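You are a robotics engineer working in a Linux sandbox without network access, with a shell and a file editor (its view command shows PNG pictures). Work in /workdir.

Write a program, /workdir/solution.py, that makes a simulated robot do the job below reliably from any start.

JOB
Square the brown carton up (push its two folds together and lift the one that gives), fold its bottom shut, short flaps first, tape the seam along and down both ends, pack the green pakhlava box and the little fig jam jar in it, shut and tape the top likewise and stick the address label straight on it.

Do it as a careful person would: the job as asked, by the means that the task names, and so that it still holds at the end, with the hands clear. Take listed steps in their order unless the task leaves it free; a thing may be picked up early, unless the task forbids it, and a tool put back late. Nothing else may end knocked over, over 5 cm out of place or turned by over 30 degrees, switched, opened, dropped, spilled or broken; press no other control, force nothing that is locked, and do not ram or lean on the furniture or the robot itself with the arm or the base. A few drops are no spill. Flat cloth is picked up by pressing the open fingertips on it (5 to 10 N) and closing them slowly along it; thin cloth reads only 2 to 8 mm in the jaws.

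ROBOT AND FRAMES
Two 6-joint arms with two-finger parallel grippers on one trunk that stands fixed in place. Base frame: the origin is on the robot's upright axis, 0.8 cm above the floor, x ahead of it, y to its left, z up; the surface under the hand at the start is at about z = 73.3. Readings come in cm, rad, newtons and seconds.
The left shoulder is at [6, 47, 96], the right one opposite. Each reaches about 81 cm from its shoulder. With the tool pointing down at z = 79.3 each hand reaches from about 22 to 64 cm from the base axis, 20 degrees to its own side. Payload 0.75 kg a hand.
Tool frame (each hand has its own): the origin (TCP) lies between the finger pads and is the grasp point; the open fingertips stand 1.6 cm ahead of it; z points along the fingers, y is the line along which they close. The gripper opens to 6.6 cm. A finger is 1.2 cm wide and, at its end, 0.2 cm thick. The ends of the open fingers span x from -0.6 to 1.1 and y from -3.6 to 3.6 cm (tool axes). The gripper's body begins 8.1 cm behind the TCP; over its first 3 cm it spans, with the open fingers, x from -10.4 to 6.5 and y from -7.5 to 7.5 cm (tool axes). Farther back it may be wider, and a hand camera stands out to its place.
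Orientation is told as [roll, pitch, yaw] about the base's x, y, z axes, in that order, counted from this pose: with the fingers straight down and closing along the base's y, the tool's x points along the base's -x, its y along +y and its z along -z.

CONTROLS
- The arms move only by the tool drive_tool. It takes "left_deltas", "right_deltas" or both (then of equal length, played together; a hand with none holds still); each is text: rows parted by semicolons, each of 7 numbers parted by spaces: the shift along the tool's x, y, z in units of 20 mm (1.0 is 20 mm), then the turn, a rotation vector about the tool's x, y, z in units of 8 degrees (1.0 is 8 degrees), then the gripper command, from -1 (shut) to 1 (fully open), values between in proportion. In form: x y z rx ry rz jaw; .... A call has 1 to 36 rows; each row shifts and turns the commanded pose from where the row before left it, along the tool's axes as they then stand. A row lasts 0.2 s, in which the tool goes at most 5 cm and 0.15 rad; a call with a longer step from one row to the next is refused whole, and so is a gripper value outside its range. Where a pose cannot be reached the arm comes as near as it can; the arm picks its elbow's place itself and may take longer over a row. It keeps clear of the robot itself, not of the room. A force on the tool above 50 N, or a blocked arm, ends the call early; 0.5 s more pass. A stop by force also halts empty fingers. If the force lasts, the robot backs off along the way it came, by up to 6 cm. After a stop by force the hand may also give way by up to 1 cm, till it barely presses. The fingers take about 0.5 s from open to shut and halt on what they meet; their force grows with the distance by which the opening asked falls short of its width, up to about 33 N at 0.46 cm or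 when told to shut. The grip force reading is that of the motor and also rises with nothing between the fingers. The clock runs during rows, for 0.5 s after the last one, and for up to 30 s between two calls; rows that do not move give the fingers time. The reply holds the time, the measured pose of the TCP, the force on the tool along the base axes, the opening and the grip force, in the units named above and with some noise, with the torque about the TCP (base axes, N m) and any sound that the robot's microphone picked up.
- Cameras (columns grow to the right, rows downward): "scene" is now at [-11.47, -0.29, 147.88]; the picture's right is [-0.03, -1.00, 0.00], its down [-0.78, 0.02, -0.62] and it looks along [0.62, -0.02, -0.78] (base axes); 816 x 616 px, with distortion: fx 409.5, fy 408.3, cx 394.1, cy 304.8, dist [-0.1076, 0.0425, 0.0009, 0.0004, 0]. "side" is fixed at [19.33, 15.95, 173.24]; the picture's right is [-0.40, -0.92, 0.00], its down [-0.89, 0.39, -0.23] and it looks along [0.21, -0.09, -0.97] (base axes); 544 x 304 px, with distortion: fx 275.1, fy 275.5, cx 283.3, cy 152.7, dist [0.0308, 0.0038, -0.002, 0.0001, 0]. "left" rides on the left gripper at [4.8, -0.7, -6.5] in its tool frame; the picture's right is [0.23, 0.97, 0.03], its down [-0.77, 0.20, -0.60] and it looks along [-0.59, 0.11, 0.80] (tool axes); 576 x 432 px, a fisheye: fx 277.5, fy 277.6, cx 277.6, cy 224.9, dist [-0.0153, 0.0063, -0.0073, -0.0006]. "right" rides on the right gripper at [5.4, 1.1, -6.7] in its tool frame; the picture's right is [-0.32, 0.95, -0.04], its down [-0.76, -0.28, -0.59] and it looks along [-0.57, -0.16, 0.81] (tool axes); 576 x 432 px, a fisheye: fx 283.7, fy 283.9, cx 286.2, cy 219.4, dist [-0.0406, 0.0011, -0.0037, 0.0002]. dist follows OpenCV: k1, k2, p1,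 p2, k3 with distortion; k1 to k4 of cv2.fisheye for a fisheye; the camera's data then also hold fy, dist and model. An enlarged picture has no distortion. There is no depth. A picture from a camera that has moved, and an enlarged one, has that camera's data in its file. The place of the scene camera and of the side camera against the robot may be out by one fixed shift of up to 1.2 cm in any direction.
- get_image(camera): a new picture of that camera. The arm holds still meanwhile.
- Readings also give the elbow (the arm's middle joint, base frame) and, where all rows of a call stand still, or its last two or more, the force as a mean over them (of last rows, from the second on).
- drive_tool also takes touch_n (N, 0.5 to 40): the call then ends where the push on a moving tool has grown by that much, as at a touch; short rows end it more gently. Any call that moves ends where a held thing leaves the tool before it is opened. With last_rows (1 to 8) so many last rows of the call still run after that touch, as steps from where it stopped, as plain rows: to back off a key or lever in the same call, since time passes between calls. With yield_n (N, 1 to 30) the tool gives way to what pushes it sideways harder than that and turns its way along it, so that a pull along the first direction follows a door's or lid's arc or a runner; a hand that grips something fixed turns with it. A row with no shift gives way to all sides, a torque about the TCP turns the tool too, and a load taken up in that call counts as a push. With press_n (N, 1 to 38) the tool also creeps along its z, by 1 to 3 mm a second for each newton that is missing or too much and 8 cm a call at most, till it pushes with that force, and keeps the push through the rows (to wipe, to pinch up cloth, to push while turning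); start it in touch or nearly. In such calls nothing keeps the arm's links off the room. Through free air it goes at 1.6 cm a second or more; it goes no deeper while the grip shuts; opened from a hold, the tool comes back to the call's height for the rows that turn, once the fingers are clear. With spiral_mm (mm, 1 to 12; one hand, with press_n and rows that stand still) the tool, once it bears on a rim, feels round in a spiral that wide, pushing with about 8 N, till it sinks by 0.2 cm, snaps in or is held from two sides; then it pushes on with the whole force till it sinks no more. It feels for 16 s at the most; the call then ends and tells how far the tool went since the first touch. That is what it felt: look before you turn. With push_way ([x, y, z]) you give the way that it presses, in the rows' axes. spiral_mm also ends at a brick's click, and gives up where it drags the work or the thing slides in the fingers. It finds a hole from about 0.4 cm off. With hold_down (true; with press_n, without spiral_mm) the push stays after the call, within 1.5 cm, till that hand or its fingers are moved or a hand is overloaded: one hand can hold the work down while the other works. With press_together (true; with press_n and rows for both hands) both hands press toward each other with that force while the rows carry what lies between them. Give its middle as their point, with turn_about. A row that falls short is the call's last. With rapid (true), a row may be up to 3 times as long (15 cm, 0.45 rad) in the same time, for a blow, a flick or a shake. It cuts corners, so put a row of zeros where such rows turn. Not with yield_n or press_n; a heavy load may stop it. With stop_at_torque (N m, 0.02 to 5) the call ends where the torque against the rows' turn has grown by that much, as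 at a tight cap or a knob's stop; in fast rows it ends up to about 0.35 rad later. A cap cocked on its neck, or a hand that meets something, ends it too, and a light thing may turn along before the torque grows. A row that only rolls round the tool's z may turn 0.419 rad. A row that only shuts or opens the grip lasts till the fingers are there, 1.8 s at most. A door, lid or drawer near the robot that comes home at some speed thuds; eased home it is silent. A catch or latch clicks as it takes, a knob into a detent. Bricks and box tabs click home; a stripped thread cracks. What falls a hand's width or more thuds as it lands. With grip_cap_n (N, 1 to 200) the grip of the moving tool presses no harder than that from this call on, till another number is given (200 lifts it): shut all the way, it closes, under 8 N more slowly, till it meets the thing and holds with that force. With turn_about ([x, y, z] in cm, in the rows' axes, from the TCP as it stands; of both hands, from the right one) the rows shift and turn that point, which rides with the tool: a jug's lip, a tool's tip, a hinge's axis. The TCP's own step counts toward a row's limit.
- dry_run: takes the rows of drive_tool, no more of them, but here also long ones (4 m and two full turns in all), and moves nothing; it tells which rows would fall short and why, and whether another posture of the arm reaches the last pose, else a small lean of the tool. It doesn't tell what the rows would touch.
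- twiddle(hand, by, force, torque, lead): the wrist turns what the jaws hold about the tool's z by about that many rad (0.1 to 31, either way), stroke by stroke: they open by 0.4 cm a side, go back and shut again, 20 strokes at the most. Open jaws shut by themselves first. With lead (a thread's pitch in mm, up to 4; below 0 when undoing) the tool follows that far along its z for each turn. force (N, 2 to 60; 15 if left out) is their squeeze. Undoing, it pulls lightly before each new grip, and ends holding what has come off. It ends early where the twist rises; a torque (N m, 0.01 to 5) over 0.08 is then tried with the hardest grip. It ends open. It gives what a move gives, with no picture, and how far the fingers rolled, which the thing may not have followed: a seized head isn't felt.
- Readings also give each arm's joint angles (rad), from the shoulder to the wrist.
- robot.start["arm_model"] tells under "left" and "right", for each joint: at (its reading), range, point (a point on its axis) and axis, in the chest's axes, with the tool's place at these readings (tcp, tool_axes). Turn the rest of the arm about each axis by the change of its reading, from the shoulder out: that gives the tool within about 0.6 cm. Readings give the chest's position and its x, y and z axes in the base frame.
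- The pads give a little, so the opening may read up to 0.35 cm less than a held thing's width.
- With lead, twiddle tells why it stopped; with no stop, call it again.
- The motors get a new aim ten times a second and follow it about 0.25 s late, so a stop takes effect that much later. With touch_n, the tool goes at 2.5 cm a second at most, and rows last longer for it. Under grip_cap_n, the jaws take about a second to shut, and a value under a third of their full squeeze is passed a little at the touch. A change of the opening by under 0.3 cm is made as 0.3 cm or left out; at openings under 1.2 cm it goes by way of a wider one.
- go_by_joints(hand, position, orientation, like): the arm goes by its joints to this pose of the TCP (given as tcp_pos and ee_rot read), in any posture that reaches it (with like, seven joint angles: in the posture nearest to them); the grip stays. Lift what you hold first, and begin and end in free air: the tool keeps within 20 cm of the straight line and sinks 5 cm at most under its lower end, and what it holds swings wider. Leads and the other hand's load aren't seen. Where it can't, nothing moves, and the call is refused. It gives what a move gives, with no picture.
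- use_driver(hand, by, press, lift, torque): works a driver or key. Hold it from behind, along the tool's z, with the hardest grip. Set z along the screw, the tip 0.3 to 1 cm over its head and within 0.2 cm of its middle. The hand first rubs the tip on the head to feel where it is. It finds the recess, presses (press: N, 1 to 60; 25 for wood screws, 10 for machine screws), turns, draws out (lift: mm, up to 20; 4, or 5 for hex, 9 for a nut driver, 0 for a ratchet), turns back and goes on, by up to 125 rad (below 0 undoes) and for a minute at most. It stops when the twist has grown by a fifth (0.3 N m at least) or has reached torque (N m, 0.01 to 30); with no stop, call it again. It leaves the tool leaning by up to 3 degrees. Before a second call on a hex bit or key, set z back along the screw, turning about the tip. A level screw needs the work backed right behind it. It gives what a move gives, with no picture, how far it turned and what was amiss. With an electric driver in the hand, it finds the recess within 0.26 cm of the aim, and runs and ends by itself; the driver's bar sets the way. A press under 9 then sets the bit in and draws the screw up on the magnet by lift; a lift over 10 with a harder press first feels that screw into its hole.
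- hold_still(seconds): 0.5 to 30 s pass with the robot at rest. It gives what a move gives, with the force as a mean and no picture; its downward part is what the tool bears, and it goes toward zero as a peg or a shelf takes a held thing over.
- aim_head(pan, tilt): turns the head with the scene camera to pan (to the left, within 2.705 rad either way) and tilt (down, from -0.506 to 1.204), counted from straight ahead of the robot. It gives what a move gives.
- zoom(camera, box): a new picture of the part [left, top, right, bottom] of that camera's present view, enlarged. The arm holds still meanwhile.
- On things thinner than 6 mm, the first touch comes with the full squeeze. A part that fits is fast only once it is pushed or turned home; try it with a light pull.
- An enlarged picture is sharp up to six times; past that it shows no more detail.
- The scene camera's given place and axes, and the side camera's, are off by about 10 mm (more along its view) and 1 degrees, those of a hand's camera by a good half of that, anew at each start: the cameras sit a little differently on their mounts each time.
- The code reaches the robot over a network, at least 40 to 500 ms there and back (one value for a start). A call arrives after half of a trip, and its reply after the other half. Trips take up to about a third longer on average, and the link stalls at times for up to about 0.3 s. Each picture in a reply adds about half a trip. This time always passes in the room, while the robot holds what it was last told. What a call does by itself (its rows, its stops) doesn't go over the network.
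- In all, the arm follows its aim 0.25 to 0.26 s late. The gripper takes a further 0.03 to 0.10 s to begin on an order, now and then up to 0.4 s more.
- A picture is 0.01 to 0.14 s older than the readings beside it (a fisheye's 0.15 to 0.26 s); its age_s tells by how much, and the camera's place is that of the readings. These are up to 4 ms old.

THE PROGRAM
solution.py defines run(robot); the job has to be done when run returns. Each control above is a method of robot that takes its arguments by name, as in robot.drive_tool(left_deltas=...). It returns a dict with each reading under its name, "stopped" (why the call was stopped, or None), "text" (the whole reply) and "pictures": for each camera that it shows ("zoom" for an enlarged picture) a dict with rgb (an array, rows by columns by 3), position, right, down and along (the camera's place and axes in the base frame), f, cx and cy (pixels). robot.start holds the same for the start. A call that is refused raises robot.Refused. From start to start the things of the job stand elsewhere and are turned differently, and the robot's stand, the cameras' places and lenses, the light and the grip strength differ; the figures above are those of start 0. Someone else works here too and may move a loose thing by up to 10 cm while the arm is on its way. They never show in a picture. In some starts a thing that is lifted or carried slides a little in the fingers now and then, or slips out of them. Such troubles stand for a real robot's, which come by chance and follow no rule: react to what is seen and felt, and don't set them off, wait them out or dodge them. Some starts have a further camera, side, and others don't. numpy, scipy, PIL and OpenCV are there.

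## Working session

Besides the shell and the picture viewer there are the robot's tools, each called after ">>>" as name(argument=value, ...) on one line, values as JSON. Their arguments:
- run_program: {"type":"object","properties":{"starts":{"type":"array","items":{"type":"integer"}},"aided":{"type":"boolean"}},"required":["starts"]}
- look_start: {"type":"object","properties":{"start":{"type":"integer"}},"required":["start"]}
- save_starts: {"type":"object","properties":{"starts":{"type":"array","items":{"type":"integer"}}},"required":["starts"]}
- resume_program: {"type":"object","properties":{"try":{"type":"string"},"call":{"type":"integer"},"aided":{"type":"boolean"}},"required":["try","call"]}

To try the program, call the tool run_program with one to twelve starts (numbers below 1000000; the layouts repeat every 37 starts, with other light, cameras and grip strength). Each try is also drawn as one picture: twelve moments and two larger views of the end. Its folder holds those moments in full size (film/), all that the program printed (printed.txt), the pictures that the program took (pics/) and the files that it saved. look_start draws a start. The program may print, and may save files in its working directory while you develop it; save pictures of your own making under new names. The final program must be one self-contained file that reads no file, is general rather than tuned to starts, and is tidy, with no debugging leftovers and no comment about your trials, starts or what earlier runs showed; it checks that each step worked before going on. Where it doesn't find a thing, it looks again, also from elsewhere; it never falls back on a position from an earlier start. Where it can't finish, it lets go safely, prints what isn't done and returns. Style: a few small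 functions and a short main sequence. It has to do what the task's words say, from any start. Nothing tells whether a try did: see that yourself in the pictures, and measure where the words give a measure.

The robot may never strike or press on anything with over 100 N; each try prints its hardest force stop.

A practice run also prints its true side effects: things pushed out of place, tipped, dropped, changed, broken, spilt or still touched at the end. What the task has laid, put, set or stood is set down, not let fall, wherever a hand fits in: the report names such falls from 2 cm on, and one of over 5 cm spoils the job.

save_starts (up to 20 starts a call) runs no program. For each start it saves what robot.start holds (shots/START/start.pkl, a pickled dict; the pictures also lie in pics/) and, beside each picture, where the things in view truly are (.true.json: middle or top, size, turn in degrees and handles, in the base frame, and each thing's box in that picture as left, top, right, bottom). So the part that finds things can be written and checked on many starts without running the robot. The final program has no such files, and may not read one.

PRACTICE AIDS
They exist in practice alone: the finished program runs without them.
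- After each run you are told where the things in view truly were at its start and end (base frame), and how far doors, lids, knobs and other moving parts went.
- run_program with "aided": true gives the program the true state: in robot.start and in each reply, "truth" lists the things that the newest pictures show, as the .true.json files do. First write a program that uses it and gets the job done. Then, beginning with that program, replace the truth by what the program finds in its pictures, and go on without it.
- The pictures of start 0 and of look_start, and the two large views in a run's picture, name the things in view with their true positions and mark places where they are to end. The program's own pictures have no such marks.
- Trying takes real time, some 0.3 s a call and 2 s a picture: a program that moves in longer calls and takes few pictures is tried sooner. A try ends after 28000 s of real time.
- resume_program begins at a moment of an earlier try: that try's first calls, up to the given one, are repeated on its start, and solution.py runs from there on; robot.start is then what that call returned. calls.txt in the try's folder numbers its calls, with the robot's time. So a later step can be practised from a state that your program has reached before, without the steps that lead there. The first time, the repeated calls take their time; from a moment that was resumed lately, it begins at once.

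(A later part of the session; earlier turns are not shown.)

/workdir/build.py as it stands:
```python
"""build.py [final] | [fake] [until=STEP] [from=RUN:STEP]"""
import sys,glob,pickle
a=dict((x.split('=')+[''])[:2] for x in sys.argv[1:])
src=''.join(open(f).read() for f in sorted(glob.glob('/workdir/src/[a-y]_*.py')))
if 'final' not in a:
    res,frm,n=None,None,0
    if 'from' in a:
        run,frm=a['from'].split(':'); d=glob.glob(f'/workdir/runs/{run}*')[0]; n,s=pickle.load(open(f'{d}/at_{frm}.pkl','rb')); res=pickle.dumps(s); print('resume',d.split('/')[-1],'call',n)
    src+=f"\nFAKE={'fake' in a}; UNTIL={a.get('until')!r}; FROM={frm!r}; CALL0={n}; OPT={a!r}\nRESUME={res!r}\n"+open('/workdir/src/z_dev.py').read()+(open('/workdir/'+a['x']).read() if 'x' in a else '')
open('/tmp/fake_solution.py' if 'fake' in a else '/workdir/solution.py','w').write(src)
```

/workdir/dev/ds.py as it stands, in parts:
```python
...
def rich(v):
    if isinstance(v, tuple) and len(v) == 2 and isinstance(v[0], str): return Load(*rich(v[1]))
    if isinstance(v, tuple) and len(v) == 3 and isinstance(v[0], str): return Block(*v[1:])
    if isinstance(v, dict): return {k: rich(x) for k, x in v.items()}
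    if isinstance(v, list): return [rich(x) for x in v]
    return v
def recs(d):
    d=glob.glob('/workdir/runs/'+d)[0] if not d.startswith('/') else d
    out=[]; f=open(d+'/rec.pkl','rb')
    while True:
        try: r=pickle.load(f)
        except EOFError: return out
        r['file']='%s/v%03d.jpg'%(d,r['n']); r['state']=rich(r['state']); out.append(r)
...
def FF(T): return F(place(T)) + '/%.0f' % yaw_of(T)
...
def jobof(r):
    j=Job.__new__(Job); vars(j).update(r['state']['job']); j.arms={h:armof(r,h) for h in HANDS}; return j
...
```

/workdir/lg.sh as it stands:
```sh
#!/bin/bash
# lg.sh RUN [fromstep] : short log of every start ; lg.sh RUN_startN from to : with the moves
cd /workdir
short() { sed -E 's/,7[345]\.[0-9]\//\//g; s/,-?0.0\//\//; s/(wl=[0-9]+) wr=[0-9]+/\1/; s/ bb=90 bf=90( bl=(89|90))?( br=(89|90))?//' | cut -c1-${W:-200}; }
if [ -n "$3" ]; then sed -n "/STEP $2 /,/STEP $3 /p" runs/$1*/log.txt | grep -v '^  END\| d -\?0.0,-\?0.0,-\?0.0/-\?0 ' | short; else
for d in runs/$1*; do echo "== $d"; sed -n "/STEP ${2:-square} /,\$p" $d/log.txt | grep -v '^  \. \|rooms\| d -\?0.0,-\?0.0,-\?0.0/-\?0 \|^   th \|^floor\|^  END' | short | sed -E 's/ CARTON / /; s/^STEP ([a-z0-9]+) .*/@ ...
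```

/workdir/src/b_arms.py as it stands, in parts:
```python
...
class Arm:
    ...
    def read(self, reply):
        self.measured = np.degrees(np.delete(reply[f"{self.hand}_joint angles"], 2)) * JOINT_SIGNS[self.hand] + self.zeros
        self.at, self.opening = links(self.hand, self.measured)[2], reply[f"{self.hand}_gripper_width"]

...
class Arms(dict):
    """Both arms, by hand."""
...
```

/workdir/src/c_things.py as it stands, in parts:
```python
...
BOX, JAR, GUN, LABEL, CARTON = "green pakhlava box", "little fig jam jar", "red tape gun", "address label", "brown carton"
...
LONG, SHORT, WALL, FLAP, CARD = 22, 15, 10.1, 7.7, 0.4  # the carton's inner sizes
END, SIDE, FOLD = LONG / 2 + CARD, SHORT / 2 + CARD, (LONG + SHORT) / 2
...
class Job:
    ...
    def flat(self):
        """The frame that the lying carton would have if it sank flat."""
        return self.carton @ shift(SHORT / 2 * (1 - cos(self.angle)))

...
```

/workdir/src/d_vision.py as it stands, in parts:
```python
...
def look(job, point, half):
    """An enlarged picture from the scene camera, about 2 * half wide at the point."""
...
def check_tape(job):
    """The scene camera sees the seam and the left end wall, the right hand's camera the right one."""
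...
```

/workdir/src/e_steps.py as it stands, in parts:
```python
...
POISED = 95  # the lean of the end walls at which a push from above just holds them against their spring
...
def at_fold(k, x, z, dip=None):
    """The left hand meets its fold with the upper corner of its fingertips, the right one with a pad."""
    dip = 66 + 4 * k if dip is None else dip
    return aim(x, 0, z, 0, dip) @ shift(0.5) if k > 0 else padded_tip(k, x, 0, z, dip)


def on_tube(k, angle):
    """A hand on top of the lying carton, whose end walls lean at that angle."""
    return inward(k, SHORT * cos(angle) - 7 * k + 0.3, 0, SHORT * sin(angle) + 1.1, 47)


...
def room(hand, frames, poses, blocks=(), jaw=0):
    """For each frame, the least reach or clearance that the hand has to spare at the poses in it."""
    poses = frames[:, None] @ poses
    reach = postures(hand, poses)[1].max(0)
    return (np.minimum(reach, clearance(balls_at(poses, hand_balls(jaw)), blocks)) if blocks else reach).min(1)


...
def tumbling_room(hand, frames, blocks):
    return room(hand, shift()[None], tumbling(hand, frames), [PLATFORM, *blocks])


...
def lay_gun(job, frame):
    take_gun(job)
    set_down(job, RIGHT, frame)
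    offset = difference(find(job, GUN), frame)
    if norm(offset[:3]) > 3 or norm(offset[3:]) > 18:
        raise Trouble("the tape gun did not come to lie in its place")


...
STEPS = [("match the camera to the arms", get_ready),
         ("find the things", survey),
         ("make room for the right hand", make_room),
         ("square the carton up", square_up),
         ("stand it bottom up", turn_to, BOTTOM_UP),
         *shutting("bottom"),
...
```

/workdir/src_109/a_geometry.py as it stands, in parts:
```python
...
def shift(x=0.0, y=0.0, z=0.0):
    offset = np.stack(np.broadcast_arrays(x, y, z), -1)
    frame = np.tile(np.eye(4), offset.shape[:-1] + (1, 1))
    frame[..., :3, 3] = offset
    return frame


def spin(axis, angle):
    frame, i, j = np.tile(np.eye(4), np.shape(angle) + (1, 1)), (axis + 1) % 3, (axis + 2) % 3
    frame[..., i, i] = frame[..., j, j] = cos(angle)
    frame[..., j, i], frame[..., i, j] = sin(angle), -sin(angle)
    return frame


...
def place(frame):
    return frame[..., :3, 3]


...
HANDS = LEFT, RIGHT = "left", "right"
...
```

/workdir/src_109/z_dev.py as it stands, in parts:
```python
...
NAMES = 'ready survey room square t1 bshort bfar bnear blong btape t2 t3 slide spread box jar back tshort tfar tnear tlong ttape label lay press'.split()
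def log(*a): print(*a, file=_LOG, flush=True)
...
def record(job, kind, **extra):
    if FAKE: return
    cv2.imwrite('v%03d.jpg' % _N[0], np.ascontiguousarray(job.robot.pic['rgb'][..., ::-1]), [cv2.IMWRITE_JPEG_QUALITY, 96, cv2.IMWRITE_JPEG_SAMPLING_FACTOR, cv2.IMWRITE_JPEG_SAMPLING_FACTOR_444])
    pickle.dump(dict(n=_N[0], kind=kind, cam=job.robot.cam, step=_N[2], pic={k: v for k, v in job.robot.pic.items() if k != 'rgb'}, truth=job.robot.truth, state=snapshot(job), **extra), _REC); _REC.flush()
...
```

```bash
cd /workdir && W=200 ./lg.sh 110_start23 btape t2 | head -50; python3 - <<'E'
exec(open('/workdir/dev/ds.py').read())
R=recs('110_start23')
for r in R:
    if 178<r['n']<190: print(r['n'],r['kind'],list(r['state']['job']['things']),r['state']['arms']['right']['load'].name,r['state']['job']['failures'])
E
```

```text
STEP btape 150 t=351
  151 SEE carton s q1.28 40.6,-14.4/-54 d 0.0,-0.2/1 v 90 err -0.6,-0.0/0.2 bb=49 bf=49 bl=86 br=86 wl=89
  . 153 travel:395 r e=0.1,-0.1,0.2 r0 F=6,-4,-3 w5.4
  . 154 travel:395 r e=0.1,-0.2,0.2 r0 F=7,-5,-3 w5.4
  . 156 take_gun:1257 r e=-0.1,-0.1,0.2 r0 F=-5,2,3 w5.4
  . 157 grip:424 r e=-0.0,-0.1,0.2 r0 F=-5,1,4 w2.2
  . 158 travel:395 r e=-0.1,-0.1,0.0 r1 F=5,-5,-9 w2.2
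  . 160 travel:395 l e=-0.1,-0.1,-0.2 r1 F=6,-12,1 w6.6 r e=-0.1,0.2,-0.1 r1 F=4,-0,-7 w2.2
  . 161 travel:395 l e=-0.1,-0.1,-0.2 r1 F=6,-13,1 w6.6 r e=-0.1,0.2,0.1 r1 F=4,0,-8 w2.2
  gun: grip -3.2,-1.8,1.0 dip 75 true 0.3,0.4,-0.9
  . 164 travel:395 l e=-0.1,-0.1,-0.2 r1 F=7,-12,-0 w6.6 r e=-0.1,0.2,0.1 r1 F=3,1,-7 w2.2
  gun: grip -3.5,-1.8,1.5 dip 74 true -0.1,0.4,-0.3
  . 166 travel:395 l e=-0.1,-0.1,-0.2 r1 F=7,-12,1 w6.6 r e=0.1,0.2,0.0 r1 F=3,-0,-7 w2.2
  . 167 lay_tape:1313 l e=-0.5,0.4,-0.2 r2 F=2,-3,29 w6.4
  . 168 roll:1299 l e=-0.4,0.5,-0.2 r2 F=-6,10,25 w6.4 r e=-0.0,0.2,-0.1 r1 F=12,-1,-8 w2.2
    roller 12.2,0.1,-4.1 q 15,-4,123,-62,-24,57
  . 169 roll:1299 l e=-0.4,0.5,-0.2 r2 F=-5,8,26 w6.4 r e=-0.4,1.2,0.2 r3 F=5,-4,-10 w2.3 heard: rip, rip
    roller 10.4,0.4,-0.8 q 17,-7,119,-75,-22,72
  . 170 roll:1299 l e=-0.4,0.5,-0.3 r2 F=-0,-1,27 w6.4 r e=-0.3,0.8,-0.2 r2 F=-2,-4,3 w2.2 heard: rip, rip, rip, rip
    roller 2.1,0.1,1.1 q 47,-11,119,-96,14,87
  . 171 lay_tape:1318 l e=0.0,0.4,-0.5 r1 F=-8,12,19 w5.2 heard: rip
  . 172 roll:1299 l e=0.1,0.2,-0.5 r1 F=-5,6,17 w5.2 r e=-1.2,1.0,-0.4 r5 F=0,-7,0 w2.3 heard: rip, rip, rip, rip
    roller -13.2,0.1,-0.9 q 89,24,91,-93,62,60
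  . 173 roll:1299 l e=0.1,0.2,-0.5 r2 F=-3,4,18 w5.2 r e=0.8,-0.4,-0.3 r2 F=-1,16,-9 w2.2 heard: rip
    roller -12.3,-0.1,-2.4 q 91,38,82,-95,71,50
  . 174 roll:1299 l e=0.0,0.1,-0.5 r2 F=4,-3,18 w5.2 r e=0.5,-0.4,-0.2 r2 F=-4,5,1 w2.2 heard: rip
    roller -12.2,-0.2,-3.8 q 91,39,83,-96,71,52
  . 175 roll:1299 l e=0.0,0.1,-0.5 r2 F=2,-0,18 w5.2 r e=0.6,-0.5,-0.2 r2 F=-2,14,-6 w2.2
    roller -11.9,-0.1,-4.0 q 85,22,96,-93,60,70
  . 176 roll:1299 l e=0.0,0.1,-0.5 r2 F=2,-1,18 w5.2 r e=0.6,-0.4,-0.3 r3 F=-2,15,-6 w2.3 heard: snap
    roller -11.7,-0.1,-3.9 q 83,17,100,-92,56,75
  . 177 roll:1299 l e=0.1,0.1,-0.5 r2 F=4,1,20 w5.2 r e=0.1,0.3,-0.2 r1 F=5,10,-3 w2.2
    roller -0.8,0.1,7.6 q 58,-10,106,-68,29,53
  . 178 lay_tape:1328 l e=-0.1,-0.1,-0.1 r0 F=10,-9,-1 w5.0
  . 179 travel:395 r e=-0.2,0.1,0.2 r0 F=-2,0,-2 w2.2
  . 180 travel:395 r e=-0.0,0.1,0.0 r0 F=0,0,1 w2.2
  . 181 set_down:1269 r e=0.0,0.0,0.0 r0 F=1,1,0 w0.0 stopped in row 1 (right hand): the held thing left the tool; the commanded pose is now the measured one
RETRY stopped in row 1 (right hand): the held thing left the tool; the commanded pose is now the measured one
  . 182 rise:987 l e=0.2,-0.1,1.0 r1 F=1,-2,-5 w5.0
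  . 183 rise:987 r e=0.2,-0.3,0.7 r1 F=1,0,-5 w0.0
  184 SEE gun s q0.31 43.9,-62.5/17 d -1.6,-4.3/-7 v 100,100 err -0.0,-0.8/-22.5 
  . 185 travel:395 l e=-0.1,-0.2,0.6 r1 F=7,-4,2 w5.0 r e=0.3,0.0,0.1 r1 F=6,0,3 w0.0
  . 186 settle:417 l e=-0.1,-0.0,-0.2 r0 F=0,1,2 w5.0
  . 187 settle:419 l e=-0.1,0.0,-0.1 r0 F=6,-4,2 w5.0
  . 188 settle:417 r e=0.0,0.1,-0.3 r1 F=2,2,2 w0.0
  . 189 settle:419 r e=-0.1,0.1,-0.2 r0 F=5,2,-0 w0.0
  190 SEE gun s q0.36 42.9,-62.0/21 d -2.2,-3.4/-2 v 100,100 err -1.0,-0.3/-17.5 
  . 191 travel:395 r e=0.2,-0.1,0.1 r0 F=-5,3,-2 w6.6
  192 SEE gun r q0.46 43.1,-60.7/33 d -1.5,-2.4/9 v 100,100 err -0.8,1.0/-6.2 
RETRY the red tape gun is not to be seen
184 red tape gun ['green pakhlava box', 'little fig jam jar', 'address label', 'red tape gun'] None 1
```

```bash
cd /workdir && mkdir -p runs/110x_start23 && python3 - <<'E'
import pickle
f=open('/workdir/runs/110_start23/rec.pkl','rb')
while True:
    r=pickle.load(f)
    if r['n']==184: break
pickle.dump((183,r['state']),open('/workdir/runs/110x_start23/at_btape.pkl','wb'))
E
cat > dev/x111.py <<'E'

def _t(job):
    job.failures = max(job.failures, 1)
    lay_gun(job, job.gun_home.frame)
    check_tape(job)
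STEPS[NAMES.index('btape')] = ('x', _t)
_grip = Arms.grip
def _g(self, *a):
    out = _grip(self, *a); look(JOB, place(self[RIGHT].at), 25); record(JOB, 'trace'); log('   ', _N[0], JOB.robot.truth.get(GUN)); return out
Arms.grip = _g
E
python3 build.py from=110x_start23:btape until=t2 x=dev/x111.py
```

```text
resume 110x_start23 call 183
```

>>> resume_program(try="110_start23", call=183, aided=true)

```text
start 23: the program ran to its end; ended at 526 s after 35 calls; force stops 0; side effects: none; picture: runs/111_start23/film.png
truly, at the start (base frame, cm): brown carton middle [38.2, -12.2, 74.4], turned -86.0 degrees; green pakhlava box middle [39.5, 27.7, 76.0], turned 5.0 degrees; brown carton inside top [33.8, -12.5, 82.1], turned -86.0 degrees; little fig jam jar middle [42.4, 11.6, 76.7], turned -65.0 degrees; address label middle [59.6, 16.9, 81.8], turned -68.0 degrees; brown carton left bottom flap middle [29.5, -9.3, 75.1], turned to 0.0 degrees (shut 90.0, open 0.0); brown carton left wall middle [38.0, -8.7, 75.1], turned to 2.0 degrees (shut 90.0, open 0.0); brown carton front bottom flap middle [29.4, -12.8, 74.4], turned to 0.0 degrees (shut 90.0, open 0.0); brown carton left top flap middle [46.4, -8.0, 75.1], turned to 0.0 degrees (shut 90.0, open 0.0); brown carton front top flap middle [47.1, -11.5, 74.4], turned to 0.0 degrees (shut 90.0, open 0.0); brown carton back bottom flap middle [30.5, -27.8, 75.4], turned to 0.0 degrees (shut 90.0, open 0.0); brown carton back wall middle [39.3, -27.1, 75.4], turned to 178.0 degrees (shut 90.0, open 0.0); brown carton back top flap middle [48.2, -26.4, 75.4], turned to 0.0 degrees (shut 90.0, open 0.0); label feeder middle [62.0, 17.9, 78.0], turned -68.0 degrees; red tape gun middle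 [44.1, -49.0, 77.2], turned 21.0 degrees
truly, at the end (base frame, cm): brown carton middle [34.7, -18.1, 86.9], turned -55.0 degrees; green pakhlava box middle [39.5, 27.7, 76.0], turned 5.0 degrees; brown carton inside top [41.1, -13.7, 91.4], turned -55.0 degrees; little fig jam jar middle [42.4, 11.6, 76.7], turned -65.0 degrees; address label middle [59.6, 16.9, 81.8], turned -68.0 degrees; brown carton right wall middle [47.4, -22.9, 86.9], turned to 90.0 degrees (shut 90.0, open 0.0); brown carton right bottom flap middle [45.2, -19.8, 91.6], turned to 90.0 degrees (shut 90.0, open 0.0); brown carton right top flap middle [47.4, -22.9, 78.4], turned to 0.0 degrees (shut 90.0, open 0.0); brown carton front bottom flap middle [37.9, -15.9, 92.0], turned to 90.3 degrees (shut 90.0, open 0.0); brown carton back bottom flap middle [44.2, -11.5, 92.0], turned to 90.3 degrees (shut 90.0, open 0.0); red tape gun middle [44.1, -48.9, 77.2], turned 23.0 degrees; brown carton back wall middle [47.4, -9.3, 86.9], turned to 90.0 degrees (shut 90.0, open 0.0); brown carton front top flap middle [34.8, -18.1, 78.0], turned to 0.5 degrees (shut 90.0, open 0.0); brown carton left bottom flap middle [36.9, -7.6, 91.6], turned to 90.0 degrees (shut 90.0, open 0.0); brown carton back top flap middle [47.4, -9.3, 78.0], turned to -0.7 degrees (shut 90.0, open 0.0); brown carton left wall middle [34.7, -4.5, 86.9], turned to 90.0 degrees (shut 90.0, open 0.0)
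truly, parts that move: brown carton left bottom flap turns from 90 (shut) to 0 (open) degrees: 0 at the start, 0 to 115.6 on the way, 90 at the end; brown carton left wall turns from 90 (shut) to 0 (open) degrees: 2 at the start, 2 to 135 on the way, 90 at the end; brown carton front bottom flap turns from 90 (shut) to 0 (open) degrees: 0 at the start, -0.9 to 90.3 on the way, 90.3 at the end; brown carton left top flap turns from 90 (shut) to 0 (open) degrees: 0 at the start, 0 to 0 on the way, -0 at the end; brown carton front top flap turns from 90 (shut) to 0 (open) degrees: 0 at the start, -0.4 to 2.1 on the way, 0.5 at the end; brown carton back bottom flap turns from 90 (shut) to 0 (open) degrees: 0 at the start, -0.5 to 90.3 on the way, 90.3 at the end; brown carton back wall turns from 90 (shut) to 0 (open) degrees: 178 at the start, 45 to 178 on the way, 90 at the end; brown carton back top flap turns from 90 (shut) to 0 (open) degrees: 0 at the start, -1.1 to 0.8 on the way, -0.7 at the end
```

```bash
cd /workdir && cut -c1-230 runs/111_start23/log.txt
```

```text
STEP btape 184 t=448
  185 SEE gun s q0.30 43.8,-62.4,74.4/16 d -1.6,-4.2,0.0/-8 v 100,100 err -0.1,-0.7/-22.7 
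  185 SEE gun s q1.40 41.9,-60.0,74.4/38 d -2.3,-1.2,0.0/14 v 100,100 err -2.0,1.7/-1.4 
  . 186 travel:395 r e=0.1,-0.0,0.6 r1 F=-1,2,1 w4.7
  . 187 travel:395 r e=0.1,-0.1,0.5 r1 F=-0,1,3 w6.6
  . 188 settle:417 r e=-0.1,0.0,-0.1 r0 F=-0,-0,3 w6.6
  . 189 settle:419 r e=-0.1,0.0,-0.1 r0 F=0,-1,2 w6.6
  . 190 right_gun:1273 r e=-0.1,0.2,0.1 r0 F=-2,1,3 w6.6
  . 191 grip:424 r e=-0.1,0.2,0.0 r0 F=-5,5,2 w3.4
    192 {'name': 'red tape gun', 'centre': [44.0, -61.9, 78.8], 'size': [30.7, 12.5, 5.8], 'yaw': 40.0, 'tilt': 90, 'foot_top_z': [70.9, 86.8], 'handles': [[37.0, -67.7, 76.1]]}
  . 193 right_gun:1275 r e=-0.1,-0.0,-0.1 r0 F=1,-1,3 w4.2
  . 194 grip:424 r e=-0.1,-0.0,-0.2 r0 F=2,0,-1 w5.5
    195 {'name': 'red tape gun', 'centre': [39.6, -57.2, 77.2], 'size': [30.7, 12.5, 5.8], 'yaw': 56.0, 'tilt': 1, 'foot_top_z': [74.2, 80.3], 'handles': [[35.8, -65.9, 77.3]]}
  . 196 rise:1001 r e=-0.1,0.1,-0.0 r0 F=5,0,-8 w5.5
  197 SEE gun s q0.75 38.8,-57.0,74.4/56 d -0.7,-0.2,0.0/18 v 100,100 err -0.8,0.2/-0.1 
  . 198 travel:395 r e=-0.1,0.1,0.1 r0 F=-3,3,2 w5.5
  . 199 travel:395 r e=0.1,0.0,-0.0 r0 F=-5,4,1 w5.5
  200 SEE gun s q1.17 38.8,-57.0,74.4/57 d -0.0,0.0,0.0/1 v 100,100 err -0.8,0.2/0.8 
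  . 201 take_gun:1288 r e=-0.2,-0.0,0.0 r0 F=-2,1,2 w5.5
  . 202 grip:424 r e=-0.1,0.0,-0.1 r0 F=-3,0,4 w2.2
    203 {'name': 'red tape gun', 'centre': [39.4, -57.0, 77.2], 'size': [30.7, 12.5, 5.8], 'yaw': 54.0, 'tilt': 0, 'foot_top_z': [74.3, 80.1], 'handles': [[35.3, -65.6, 77.2]]}
  . 204 travel:395 r e=-0.0,0.1,0.1 r1 F=5,-6,-8 w2.2
  . 205 travel:395 r e=0.1,0.0,0.0 r0 F=-7,1,-2 w2.2
  . 206 set_down:1300 r e=0.2,-0.0,0.1 r1 F=1,0,3 w2.2
  . 207 grip:424 r e=0.1,-0.1,-0.0 r0 F=-0,-0,2 w5.0
    208 {'name': 'red tape gun', 'centre': [44.1, -48.9, 77.2], 'size': [30.7, 12.5, 5.8], 'yaw': 23.0, 'tilt': 0, 'foot_top_z': [74.3, 80.1], 'handles': [[36.1, -54.1, 77.2]]}
  . 209 rise:1001 r e=-0.2,0.0,-0.2 r0 F=1,0,-5 w5.0
  210 SEE gun s q1.26 43.5,-48.7,74.4/23 d 0.0,0.1,0.0/1 v 100,100 err -0.6,0.2/-0.2 
  . 211 travel:395 l e=0.1,-0.1,0.9 r2 F=5,-4,3 w5.0
  . 212 settle:417 l e=0.1,0.1,-0.1 r0 F=1,1,2 w5.0
  . 213 settle:419 l e=0.1,0.2,-0.1 r0 F=6,-3,2 w5.0
  214 SEE carton s q1.36 40.4,-13.7,74.4/-55 d -0.7,0.2,0.0/-1 v 90 err -0.6,-0.0/0.0 bb=90 bf=90 bl=90 br=90 wl=90 wr=90
  . 216 travel:395 r e=-0.1,-0.2,0.1 r0 F=-6,1,0 w6.6
  TAPE -8 0.25 6,-12,-50 True
  TAPE 0 0.24 5,-14,-53 True
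  TAPE 8 0.24 4,-15,-53 True
  TAPE -11 0.21 14,6,9 True
  TAPE -11 0.24 18,12,16 True
  TAPE 11 0.27 10,-7,-25 True
  TAPE 11 0.23 6,-11,-29 True
STEP t2 217 t=525
DONE 217 t=525
```

```bash
cd /workdir && cat dev/fake2.py; sed -n 1,80p dev/fake.py; python3 - <<'E'
import pickle
print(pickle.load(open('/tmp/seen.pkl','rb')))
E
```

```text
"""python3 dev/fake2.py START...: kinematic stand-in for /tmp/fake_solution.py"""
import sys,os,pickle,json,runpy,time,numpy as np
from scipy.spatial.transform import Rotation as Rot
GUNS=json.load(open('/workdir/dev/guns.json'))
class Fake:
    class Refused(Exception): pass
    def __init__(s,n,M):
        s.M=M; s.start=pickle.load(open(f'/workdir/shots/{n}/start.pkl','rb')); T={}
        for c in('left','right','side','scene'): T.update({x['name']:x for x in json.load(open(f'/workdir/shots/{n}/pics/000_{c}.true.json'))['things']})
        g=GUNS[str(n)]; T['red tape gun']=dict(name='red tape gun',centre=g[:2]+[77],yaw=g[2],tilt=0,size=[30.7,12.5,5.8])
        s.truth=list(T.values()); s.r={**s.start,'text':'heard: rip'}; s.A={h:M['Arm'](h,s.start) for h in('left','right')}
    def put(s,h):
        M=s.M;a=s.A[h]
        s.r.update({h+'_tcp_pos':list(a.sent[:3,3]),h+'_ee_rot':list(Rot.from_matrix((a.sent@M['spin'](1,180))[:3,:3]).as_euler('xyz')),h+'_joint angles':list(np.insert(np.radians(a.joints)*M['JOINT_SIGNS'][h],2,0))})
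    def drive_tool(s,left_deltas=None,right_deltas=None,grip_cap_n=None):
        M=s.M
        for h,d in(('left',left_deltas),('right',right_deltas)):
            if not d: continue
            b=s.arms[h]; a=s.A[h]; a.sent=b.pose@M['shift'](z=-1.6); a.joints=b.joints; s.put(h); rows=d.split(';')
            if max(np.linalg.norm(np.array(r.split(),float)[3:6])*8 for r in rows[-1:])>8.45: M['log']('CLIPPED ROW')
            s.r[h+'_gripper_width']=max(b.jaw,{6:5.5,20:4.5}.get(grip_cap_n,2.2 if h=='right' else 0))
        s.r['clock']+=.2*len(rows)+.8
        return dict(s.r)
    def hold_still(s,seconds): s.r['clock']+=seconds; return dict(s.r)
    def get_image(s,camera): return s.zoom(camera,0)
    def zoom(s,camera,box): return {'pictures':{'zoom':s.start['pictures'][camera],**s.start['pictures']},'truth':s.truth}
    def __getattr__(s,n): return lambda **k:dict(s.r)
for n in sys.argv[1:]:
    d=f'/tmp/fake/{n}'; os.makedirs(d,exist_ok=True); os.chdir(d); M={}; exec(compile(open('/tmp/fake_solution.py').read(),'sol','exec'),M)
    f=Fake(n,M); J=M['Job']; init=J.__init__; worst={}
    def hook(job,robot):
        init(job,robot); f.arms=job.arms; play=job.arms.play
        def spy(tracks,**k):
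            for h,t in tracks.items():
                q=np.array([x[0] for x in t]); B=job.arms[h].balls(q,t[-1][1])
                for nm,bl in [(x[:5],job.blocks(x)) for x in job.things]+[('body',[M['PLATFORM'],*M['BODY']]),('limit',job.limits)]:
                    c=M['clearance'](B,bl).min() if bl and bl[0].size is not None else 9
                    st=M['_N'][2]
                    if c<.3 and (nm,st) not in(('green','box'),('littl','jar'),('addre','label'),('red t','btape'),('red t','room'),('red t','ttape')): worst[st,h[0],nm]=min(round(c,1),worst.get((st,h[0],nm),9))
                m=np.minimum(q-M['LOWEST'],M['HIGHEST']-q).min(0)
                if m.min()<.5: worst[M['_N'][2],h[0],'q%d'%m.argmin()]=0
            L=max(map(len,tracks.values())); S=[a.balls(np.array([x[0] for x in M['padded'](tracks.get(h,[(a.joints,)]),L)]),a.jaw) for h,a in job.arms.items()]
            g=M['gap_between'](*S).min()
            if g<1: worst[M['_N'][2],'both','gap']=min(round(g,1),worst.get((M['_N'][2],'both','gap'),9))
            play(tracks,**k)
        job.arms.play=spy
    J.__init__=hook; t=time.time(); M['run'](f)
    print(n,'cpu %.0f'%(time.time()-t),' | '.join(l.strip()[:260] for l in open('log.txt') if l.startswith(('FAILED','DONE','  work','CLIP'))),' '.join('%s.%s.%s=%g'%(*k,v) for k,v in worst.items()))
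"""python3 dev/fake.py START [truth.pkl]: runs solution.py on a kinematic stand-in (reach check only)."""
import sys,os,pickle,json,runpy,numpy as np
from scipy.spatial.transform import Rotation as Rot
os.makedirs('/tmp/fake',exist_ok=True); os.chdir('/tmp/fake')
M=runpy.run_path('/workdir/solution.py'); DOWN=np.diag([-1.,1,-1])
class Fake:
    class Refused(Exception): pass
    def __init__(s,n):
        s.start=pickle.load(open(f'/workdir/shots/{n}/start.pkl','rb'))
        s.start['truth']=json.load(open(f'/workdir/shots/{n}/pics/000_scene.true.json'))['things']+M.get('FAKE_EXTRA',[])
        if len(sys.argv)>2: s.start={**pickle.load(open('/workdir/'+sys.argv[2],'rb')),'pictures':s.start['pictures']}
        s.start['truth']=M.get('FAKE_EXTRA',[])+s.start['truth']
        s.r=dict(s.start); s.P={h:(np.array(s.r[h+'_tcp_pos']),Rot.from_euler('xyz',s.r[h+'_ee_rot']).as_matrix()@DOWN) for h in('left','right')}
    def drive_tool(s,left_deltas=None,right_deltas=None,**k):
        for h,d in(('left',left_deltas),('right',right_deltas)):
            if not d: continue
            p,R=s.P[h]; q=np.delete(s.r[h+'_joint angles'],2)
            for row in d.split(';'):
                a=np.array(row.split(),float); assert np.linalg.norm(a[:3])<=2.5 and np.linalg.norm(a[3:6])*8<8.6,row
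                p=p+R@a[:3]*2; R=R@Rot.from_rotvec(np.radians(a[3:6]*8)).as_matrix(); q=M['ik'](h,p,R,q)[0]
            s.P[h]=p,R; s.r.update({h+'_tcp_pos':list(p),h+'_ee_rot':list(Rot.from_matrix(R@DOWN).as_euler('xyz')),h+'_joint angles':list(np.insert(q,2,0)),h+'_gripper_width':3.3*(a[6]+1)})
        return dict(s.r)
    def go_by_joints(s,hand,position,orientation,like):
        h=hand; s.P[h]=np.array(position),Rot.from_euler('xyz',orientation).as_matrix()@DOWN
        s.r.update({h+'_tcp_pos':position,h+'_ee_rot':orientation,h+'_joint angles':like}); return dict(s.r)
    def get_image(s,camera): return s.zoom(camera,0)
    def zoom(s,camera,box): return {'pictures':{'zoom':s.start['pictures'][camera],**s.start['pictures']},'truth':s.start['truth']}
    def __getattr__(s,n): return lambda **k:dict(s.r)
try: M['run'](Fake(sys.argv[1])); print('fake ok')
except Exception as e:
    import traceback; print('FAKE FAILED',repr(e),[(f.lineno,f.name) for f in traceback.extract_tb(e.__traceback__)[1:]])
finally: os.system("grep -E 'UNREACH|fast|HIT' log.txt | head -8")
{12: '/workdir/runs/105_start49', 3: '/workdir/runs/105_start40', 5: '/workdir/runs/105_start42', 8: '/workdir/runs/105_start45', 13: '/workdir/runs/092_start50', 15: '/workdir/runs/087_start15', 17: '/workdir/runs/088_start17', 19: '/workdir/runs/088_start19', 11: '/workdir/runs/108_start85', 14: '/workdir/runs/108_start88', 16: '/workdir/runs/108_start90', 18: '/workdir/runs/108_start92', 0: '/workdir/runs/108_start74', 1: '/workdir/runs/105_start38', 6: '/workdir/runs/108_start80', 9: '/workdir/runs/108_start83', 2: '/workdir/runs/092_start39', 4: '/workdir/runs/092_start41', 7: '/workdir/runs/105_start44', 10: '/workdir/runs/108_start84', 21: '/workdir/runs/110_start21', 23: '/workdir/runs/110_start23'}
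```

```bash
cd /workdir && cat > /tmp/lay.py <<'E'
exec(open('/workdir/dev/ds.py').read())
S=pickle.load(open('/tmp/seen.pkl','rb'))
def jobat(d,step):
    n,s=pickle.load(open(f'{d}/at_{step}.pkl','rb')); return jobof({'state':rich(s)})
if __name__=='__main__':
  for k in sorted(S):
    j=jobat(S[k],'room')
    print(k,'cart',FF(j.carton),'edge',FF(j.edge),*[n.split()[-1]+' '+FF(j.things[n].frame) for n in j.things],'work',FF(j.work_spot))
E
python3 /tmp/lay.py | sed -E 's/,(7[345]|8[012])\.[0-9]\//\//g'
```

```text
0 cart 45.6,-14.6/-81 edge 25.9,-5.0/-1 box 37.7,32.0/0 jar 40.0,20.4/0 label 55.0,27.4/-91 gun 48.6,-41.5/11 work 43.0,-14.0/-59
1 cart 47.0,-16.5/-57 edge 26.8,-5.0/5 box 35.9,30.5/13 jar 33.1,11.2/0 label 50.8,21.3/-85 gun 55.5,-44.9/-25 work 43.0,-16.0/-59
2 cart 44.6,-10.7/-75 edge 26.5,-5.0/3 box 36.4,36.9/-3 jar 34.5,22.4/0 label 51.9,30.8/-88 gun 50.9,-37.1/-1 work 38.5,-10.0/-53
3 cart 41.2,-19.1/-73 edge 24.0,-5.0/4 box 34.1,31.1/-30 jar 32.4,20.4/0 label 51.4,20.8/-56 gun 51.5,-48.6/36 work 43.0,-14.0/-59
4 cart 45.5,-12.3/-78 edge 28.9,-5.0/3 box 38.3,22.8/14 jar 43.5,16.1/0 label 53.4,21.5/-98 gun 55.2,-46.0/23 work 43.0,-14.0/-59
5 cart 38.4,-11.5/-66 edge 22.5,-5.0/1 box 35.6,29.1/17 jar 32.6,18.7/0 label 50.4,26.5/-99 gun 45.5,-46.4/85 work 40.0,-12.0/-56
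6 cart 50.5,-12.1/-79 edge 29.3,-5.0/7 box 34.6,30.5/39 jar 37.4,19.0/0 label 53.3,25.9/-96 gun 60.5,-43.9/18 work 43.0,-14.0/-59
7 cart 40.5,-10.3/-82 edge 28.6,-5.0/0 box 42.4,34.7/-3 jar 38.6,21.4/0 label 58.6,35.0/-117 gun 54.1,-42.3/50 work 43.0,-14.0/-59
8 cart 40.1,-10.9/-88 edge 23.2,-5.0/-2 box 36.3,37.9/15 jar 31.7,27.2/0 label 49.2,28.9/-108 gun 43.3,-39.3/54 work 40.0,-10.0/-53
9 cart 40.9,-12.9/-105 edge 23.4,-5.0/-2 box 35.5,33.1/26 jar 33.0,21.8/0 label 48.9,31.5/-91 gun 47.9,-41.9/-17 work 43.0,-14.0/-59
10 cart 41.3,-10.2/-69 edge 26.2,-5.0/6 box 33.9,33.7/-26 jar 32.3,25.5/0 label 51.9,29.7/-85 gun 54.0,-41.7/31 work 40.0,-12.0/-56
11 cart 44.8,-16.6/-102 edge 30.0,-5.0/-5 box 44.2,29.7/-10 jar 44.6,20.5/0 label 59.8,20.6/-88 gun 50.9,-43.8/-40 work 43.0,-14.0/-59
12 cart 40.3,-6.3/-102 edge 23.6,-5.0/-0 box 35.9,36.2/7 jar 35.1,25.4/0 label 50.9,32.8/-90 gun 45.4,-35.1/-7 work 40.0,-14.0/-56
13 cart 48.3,-20.3/-81 edge 31.9,-5.0/1 box 45.6,28.2/-9 jar 46.4,11.9/0 label 58.3,23.0/-91 gun 55.3,-52.1/-15 work 43.0,-14.0/-59
14 cart 41.3,-17.5/-85 edge 28.4,-5.0/6 box 32.7,34.9/-39 jar 36.9,17.5/0 label 49.5,23.8/-66 gun 54.2,-47.5/72 work 40.0,-12.0/-56
15 cart 46.3,-17.0/-78 edge 26.3,-5.0/-0 box 35.2,30.8/1 jar 41.0,22.3/0 label 51.6,26.1/-95 gun 52.6,-43.7/47 work 40.0,-12.0/-56
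16 cart 36.7,-25.3/-86 edge 23.0,-5.0/-3 box 38.0,21.6/-22 jar 35.6,7.5/0 label 51.2,14.4/-97 gun 38.7,-53.3/62 work 37.0,-12.0/-53
17 cart 39.2,-11.6/-88 edge 21.9,-5.0/0 box 31.7,34.8/-3 jar 33.4,21.7/0 label 48.3,27.5/-91 gun 45.0,-40.5/-35 work 40.0,-12.0/-56
18 cart 41.4,-14.1/-93 edge 26.7,-5.0/7 box 31.1,33.7/1 jar 39.7,19.7/0 label 49.9,24.9/-106 gun 55.0,-43.7/37 work 43.0,-14.0/-59
19 cart 36.5,-9.1/-77 edge 22.7,-5.0/1 box 32.1,35.6/-9 jar 36.7,24.8/0 label 48.3,33.4/-84 gun 44.3,-35.7/-4 work 43.0,-14.0/-59
21 cart 45.2,-22.7/-106 edge 29.0,-5.0/1 box 36.9,20.9/-1 jar 34.9,10.0/0 label 55.7,21.3/-91 gun 54.1,-54.3/1 work 38.5,-10.0/-50
23 cart 37.9,-19.7/-86 edge 25.9,-5.0/-4 box 38.7,27.4/5 jar 41.5,11.4/0 label 58.3,16.6/-67 gun 43.5,-48.8/21 work 40.0,-14.0/-56
```

```bash
cd /workdir && cat > /tmp/map.py <<'E'
__name__='x'
exec(open('/tmp/lay.py').read())
def rooms_of(job,flats):
    drifts, blocks = np.arange(0, 13,2), job.blocks(*job.things)
    tubes = (flats[:,None] @ shift(drifts - SHORT / 2)).reshape(-1,4,4)
    r=np.array([*(tumbling_room(hand, tubes, blocks) for hand in HANDS), room(LEFT, tubes, [*at_fold(1, -END, [1, 3.5], np.array([70, 36])), on_tube(1, POISED)], blocks)])
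    return r.min(0).reshape(len(flats),-1).max(1)
j=jobat(S[21],'room')
np.set_printoptions(precision=0)
for dyaw in (0,12,24):
    print('dyaw',dyaw,'cols dy',np.arange(-3,13,3))
    for dx in range(0,-13,-2):
        print(dx, rooms_of(j, shift(dx,np.arange(-3,13,3))@j.flat@spin(Z,dyaw)).round(1).tolist())
for k in sorted(S):
    j=jobat(S[k],'square'); print(k, rooms_of(j,j.flat[None]).round(1).tolist(),end=' ')
E
python3 /tmp/map.py
```

```text
dyaw 0 cols dy [-3  0  3  6  9 12]
0 [-11.0, -11.0, -8.7, -6.4, -2.8, -2.1]
-2 [-11.0, -8.7, -8.7, -1.9, -1.4, -0.6]
-4 [-8.7, -8.7, -3.1, -0.4, 0.8, 0.7]
-6 [-8.7, -5.3, -0.4, 0.8, 0.5, 0.6]
-8 [-8.7, -1.9, -0.4, -0.5, 0.1, 0.6]
-10 [-4.3, -1.3, -1.3, -0.5, 0.4, 0.5]
-12 [-1.6, -0.2, 0.4, 0.3, 0.5, -0.1]
dyaw 12 cols dy [-3  0  3  6  9 12]
0 [-8.7, -4.2, 0.1, 1.0, 0.7, 0.5]
-2 [-8.7, -1.2, -0.5, -0.5, 0.2, 0.0]
-4 [-3.2, -1.4, -0.9, -0.8, 0.2, 0.0]
-6 [-0.8, 0.1, -0.3, 0.1, 0.2, -0.1]
-8 [1.0, 0.1, 0.9, 0.5, 0.7, -0.4]
-10 [0.4, 0.6, 0.8, 0.4, -0.6, -0.5]
-12 [1.4, 0.9, 1.4, 1.3, -0.6, -0.5]
dyaw 24 cols dy [-3  0  3  6  9 12]
0 [-1.5, -0.4, -0.8, -1.1, 0.4, -0.1]
-2 [0.5, 0.3, -0.2, 0.2, -0.1, -0.1]
-4 [1.0, 0.5, 1.2, 0.2, 0.9, -0.3]
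-6 [1.1, 0.8, 0.5, 1.3, 0.7, -0.5]
-8 [1.5, 1.0, 1.4, 0.5, -0.5, -0.5]
-10 [1.5, 2.2, 1.4, 1.8, -0.5, -0.5]
-12 [2.4, 2.4, 2.0, 2.4, 0.3, -0.1]
0 [2.5] 1 [-0.2] 2 [2.6] 3 [3.3] 4 [1.5] 5 [2.1] 6 [-0.0] 7 [2.8] 8 [2.9] 9 [1.0] 10 [2.7] 11 [-1.5] 12 [3.7] 13 [-1.7] 14 [1.4] 15 [3.0] 16 [0.1] 17 [2.6] 18 [2.9] 19 [2.5] 21 [-11.0] 23 [1.1] 
```

```bash
cd /workdir && for d in runs/110_start21 runs/110_start23 runs/108_start* runs/105_start* runs/092_start50; do echo -n "$(basename $d) "; grep -h 'rooms choose_spots' $d/log.txt | cut -c22- | tr '\n' ' '; grep -h '^  work' $d/log.txt | sed -E 's/,7[345]\.[0-9]\//\//g' | cut -c1-48; done; tail -12 runs/109_start21/calls.txt; cat runs/109_start21/printed.txt | cut -c1-100
```

```text
110_start21 3748 2.4,1.4,8.2,2.6,4.3,7.9,10.2,4.9,3.6,0.3,-0.2,1.7,4.7,28.1,0.5,4.3,3.1   work 38.5,-10.0/-50 pack 33.4,-3.9/-50 edge 29
110_start23 2782 7.7,4.3,3.8,4.6,4.6,8.2,6.4,7.0,4.1,0.6,3.1,2.6,5.3,14.7,2.4,3.0,3.0   work 40.0,-14.0/-56 pack 33.3,-4.1/-56 edge 25
108_start74 2887 10.3,6.8,2.2,3.4,2.9,6.8,3.3,5.6,1.7,0.6,5.6,1.7,0.5,9.3,5.1,2.3,3.6   work 43.0,-14.0/-59 pack 35.8,-2.0/-59 edge 25
108_start80 2887 5.4,3.8,2.2,3.5,2.9,6.8,3.2,5.6,1.6,0.6,4.0,1.7,4.7,17.2,5.0,2.3,3.6   work 43.0,-14.0/-59 pack 35.8,-2.0/-59 edge 29
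108_start83 2887 12.9,9.3,2.2,3.4,2.9,6.8,3.3,5.6,1.8,0.7,3.4,1.8,1.7,10.7,5.1,2.3,3.6   work 43.0,-14.0/-59 pack 35.8,-2.0/-59 edge 23
108_start84 3285 6.0,5.3,5.1,3.9,2.6,6.6,8.0,6.3,2.5,1.0,4.9,3.3,2.8,14.9,3.5,3.7,2.8   work 40.0,-12.0/-56 pack 34.4,-3.7/-56 edge 26
108_start85 2887 6.7,2.5,2.3,3.5,2.9,6.8,3.2,5.6,1.6,0.6,6.7,1.6,4.6,7.4,5.1,2.3,3.6   work 43.0,-14.0/-59 pack 35.8,-2.0/-59 edge 30
108_start88 3285 3.8,3.2,5.0,3.9,2.6,6.5,7.9,6.3,2.6,1.1,2.9,3.3,5.1,16.7,3.5,3.7,2.8   work 40.0,-12.0/-56 pack 34.4,-3.7/-56 edge 28
108_start90 3180 7.4,6.2,6.9,5.4,4.2,8.2,9.2,7.9,4.0,1.0,0.7,3.0,5.5,16.6,1.0,4.3,2.1   work 37.0,-12.0/-53 pack 32.2,-5.6/-53 edge 23
108_start92 2887 8.1,6.4,2.0,3.3,2.8,6.8,3.3,5.5,2.0,0.9,5.1,2.1,1.2,13.4,5.1,2.3,3.6   work 43.0,-14.0/-59 pack 35.8,-2.0/-59 edge 26
105_start38 2383 8.1,6.0,0.5,3.6,4.8,7.7,1.9,5.9,3.8,1.0,1.0,2.1,4.0,9.2,1.1,2.3,1.9   work 43.0,-16.0/-59 pack 35.8,-4.0/-59 edge 26
105_start40 2887 11.3,8.9,1.8,3.1,2.8,6.7,3.3,5.4,2.3,1.3,3.3,2.5,5.1,15.8,5.1,2.3,3.6   work 43.0,-14.0/-59 pack 35.8,-2.0/-59 edge 24
105_start42 3285 10.4,8.9,5.2,4.0,2.6,6.6,8.1,6.4,2.3,0.7,3.5,3.3,1.6,8.5,3.5,3.7,2.8   work 40.0,-12.0/-56 pack 34.4,-3.7/-56 edge 22
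105_start44 2887 7.3,4.2,2.2,3.4,2.9,6.8,3.3,5.6,1.7,0.7,4.9,1.7,0.5,10.4,5.1,2.3,3.6   work 43.0,-14.0/-59 pack 35.8,-2.0/-59 edge 28
105_start45 3797 9.9,7.7,6.8,2.2,2.4,6.3,9.7,4.5,2.4,1.1,3.7,2.5,1.1,6.3,2.8,3.7,4.5   work 40.0,-10.0/-53 pack 34.0,-2.0/-53 edge 23
105_start49 2782 9.4,6.7,3.7,4.5,4.6,8.3,6.4,6.9,4.1,0.7,4.9,2.6,0.5,4.4,2.4,3.0,3.0   work 40.0,-14.0/-56 pack 33.3,-4.1/-56 edge 23
092_start50 2886 3.9,1.9,1.5,2.8,2.7,6.6,3.3,5.2,2.7,1.8,3.9,2.9,5.6,20.7,5.6,3.0,1.6   work 43.0,-14.0/-59 pack 36.8,-3.7/-59 edge 31
435 1075.1 s drive_tool
436 1075.2 s zoom
437 1078.3 s drive_tool
438 1079.7 s drive_tool
439 1081.2 s drive_tool
440 1083.6 s drive_tool
441 1084.9 s go_by_joints
442 1085.7 s drive_tool
443 1087.3 s drive_tool
444 1092.5 s drive_tool
445 1093.4 s go_by_joints
446 1094.3 s drive_tool
Stopped: a pose was out of reach. Not done: lay it on its side; stand it upright; slide it toward th
```

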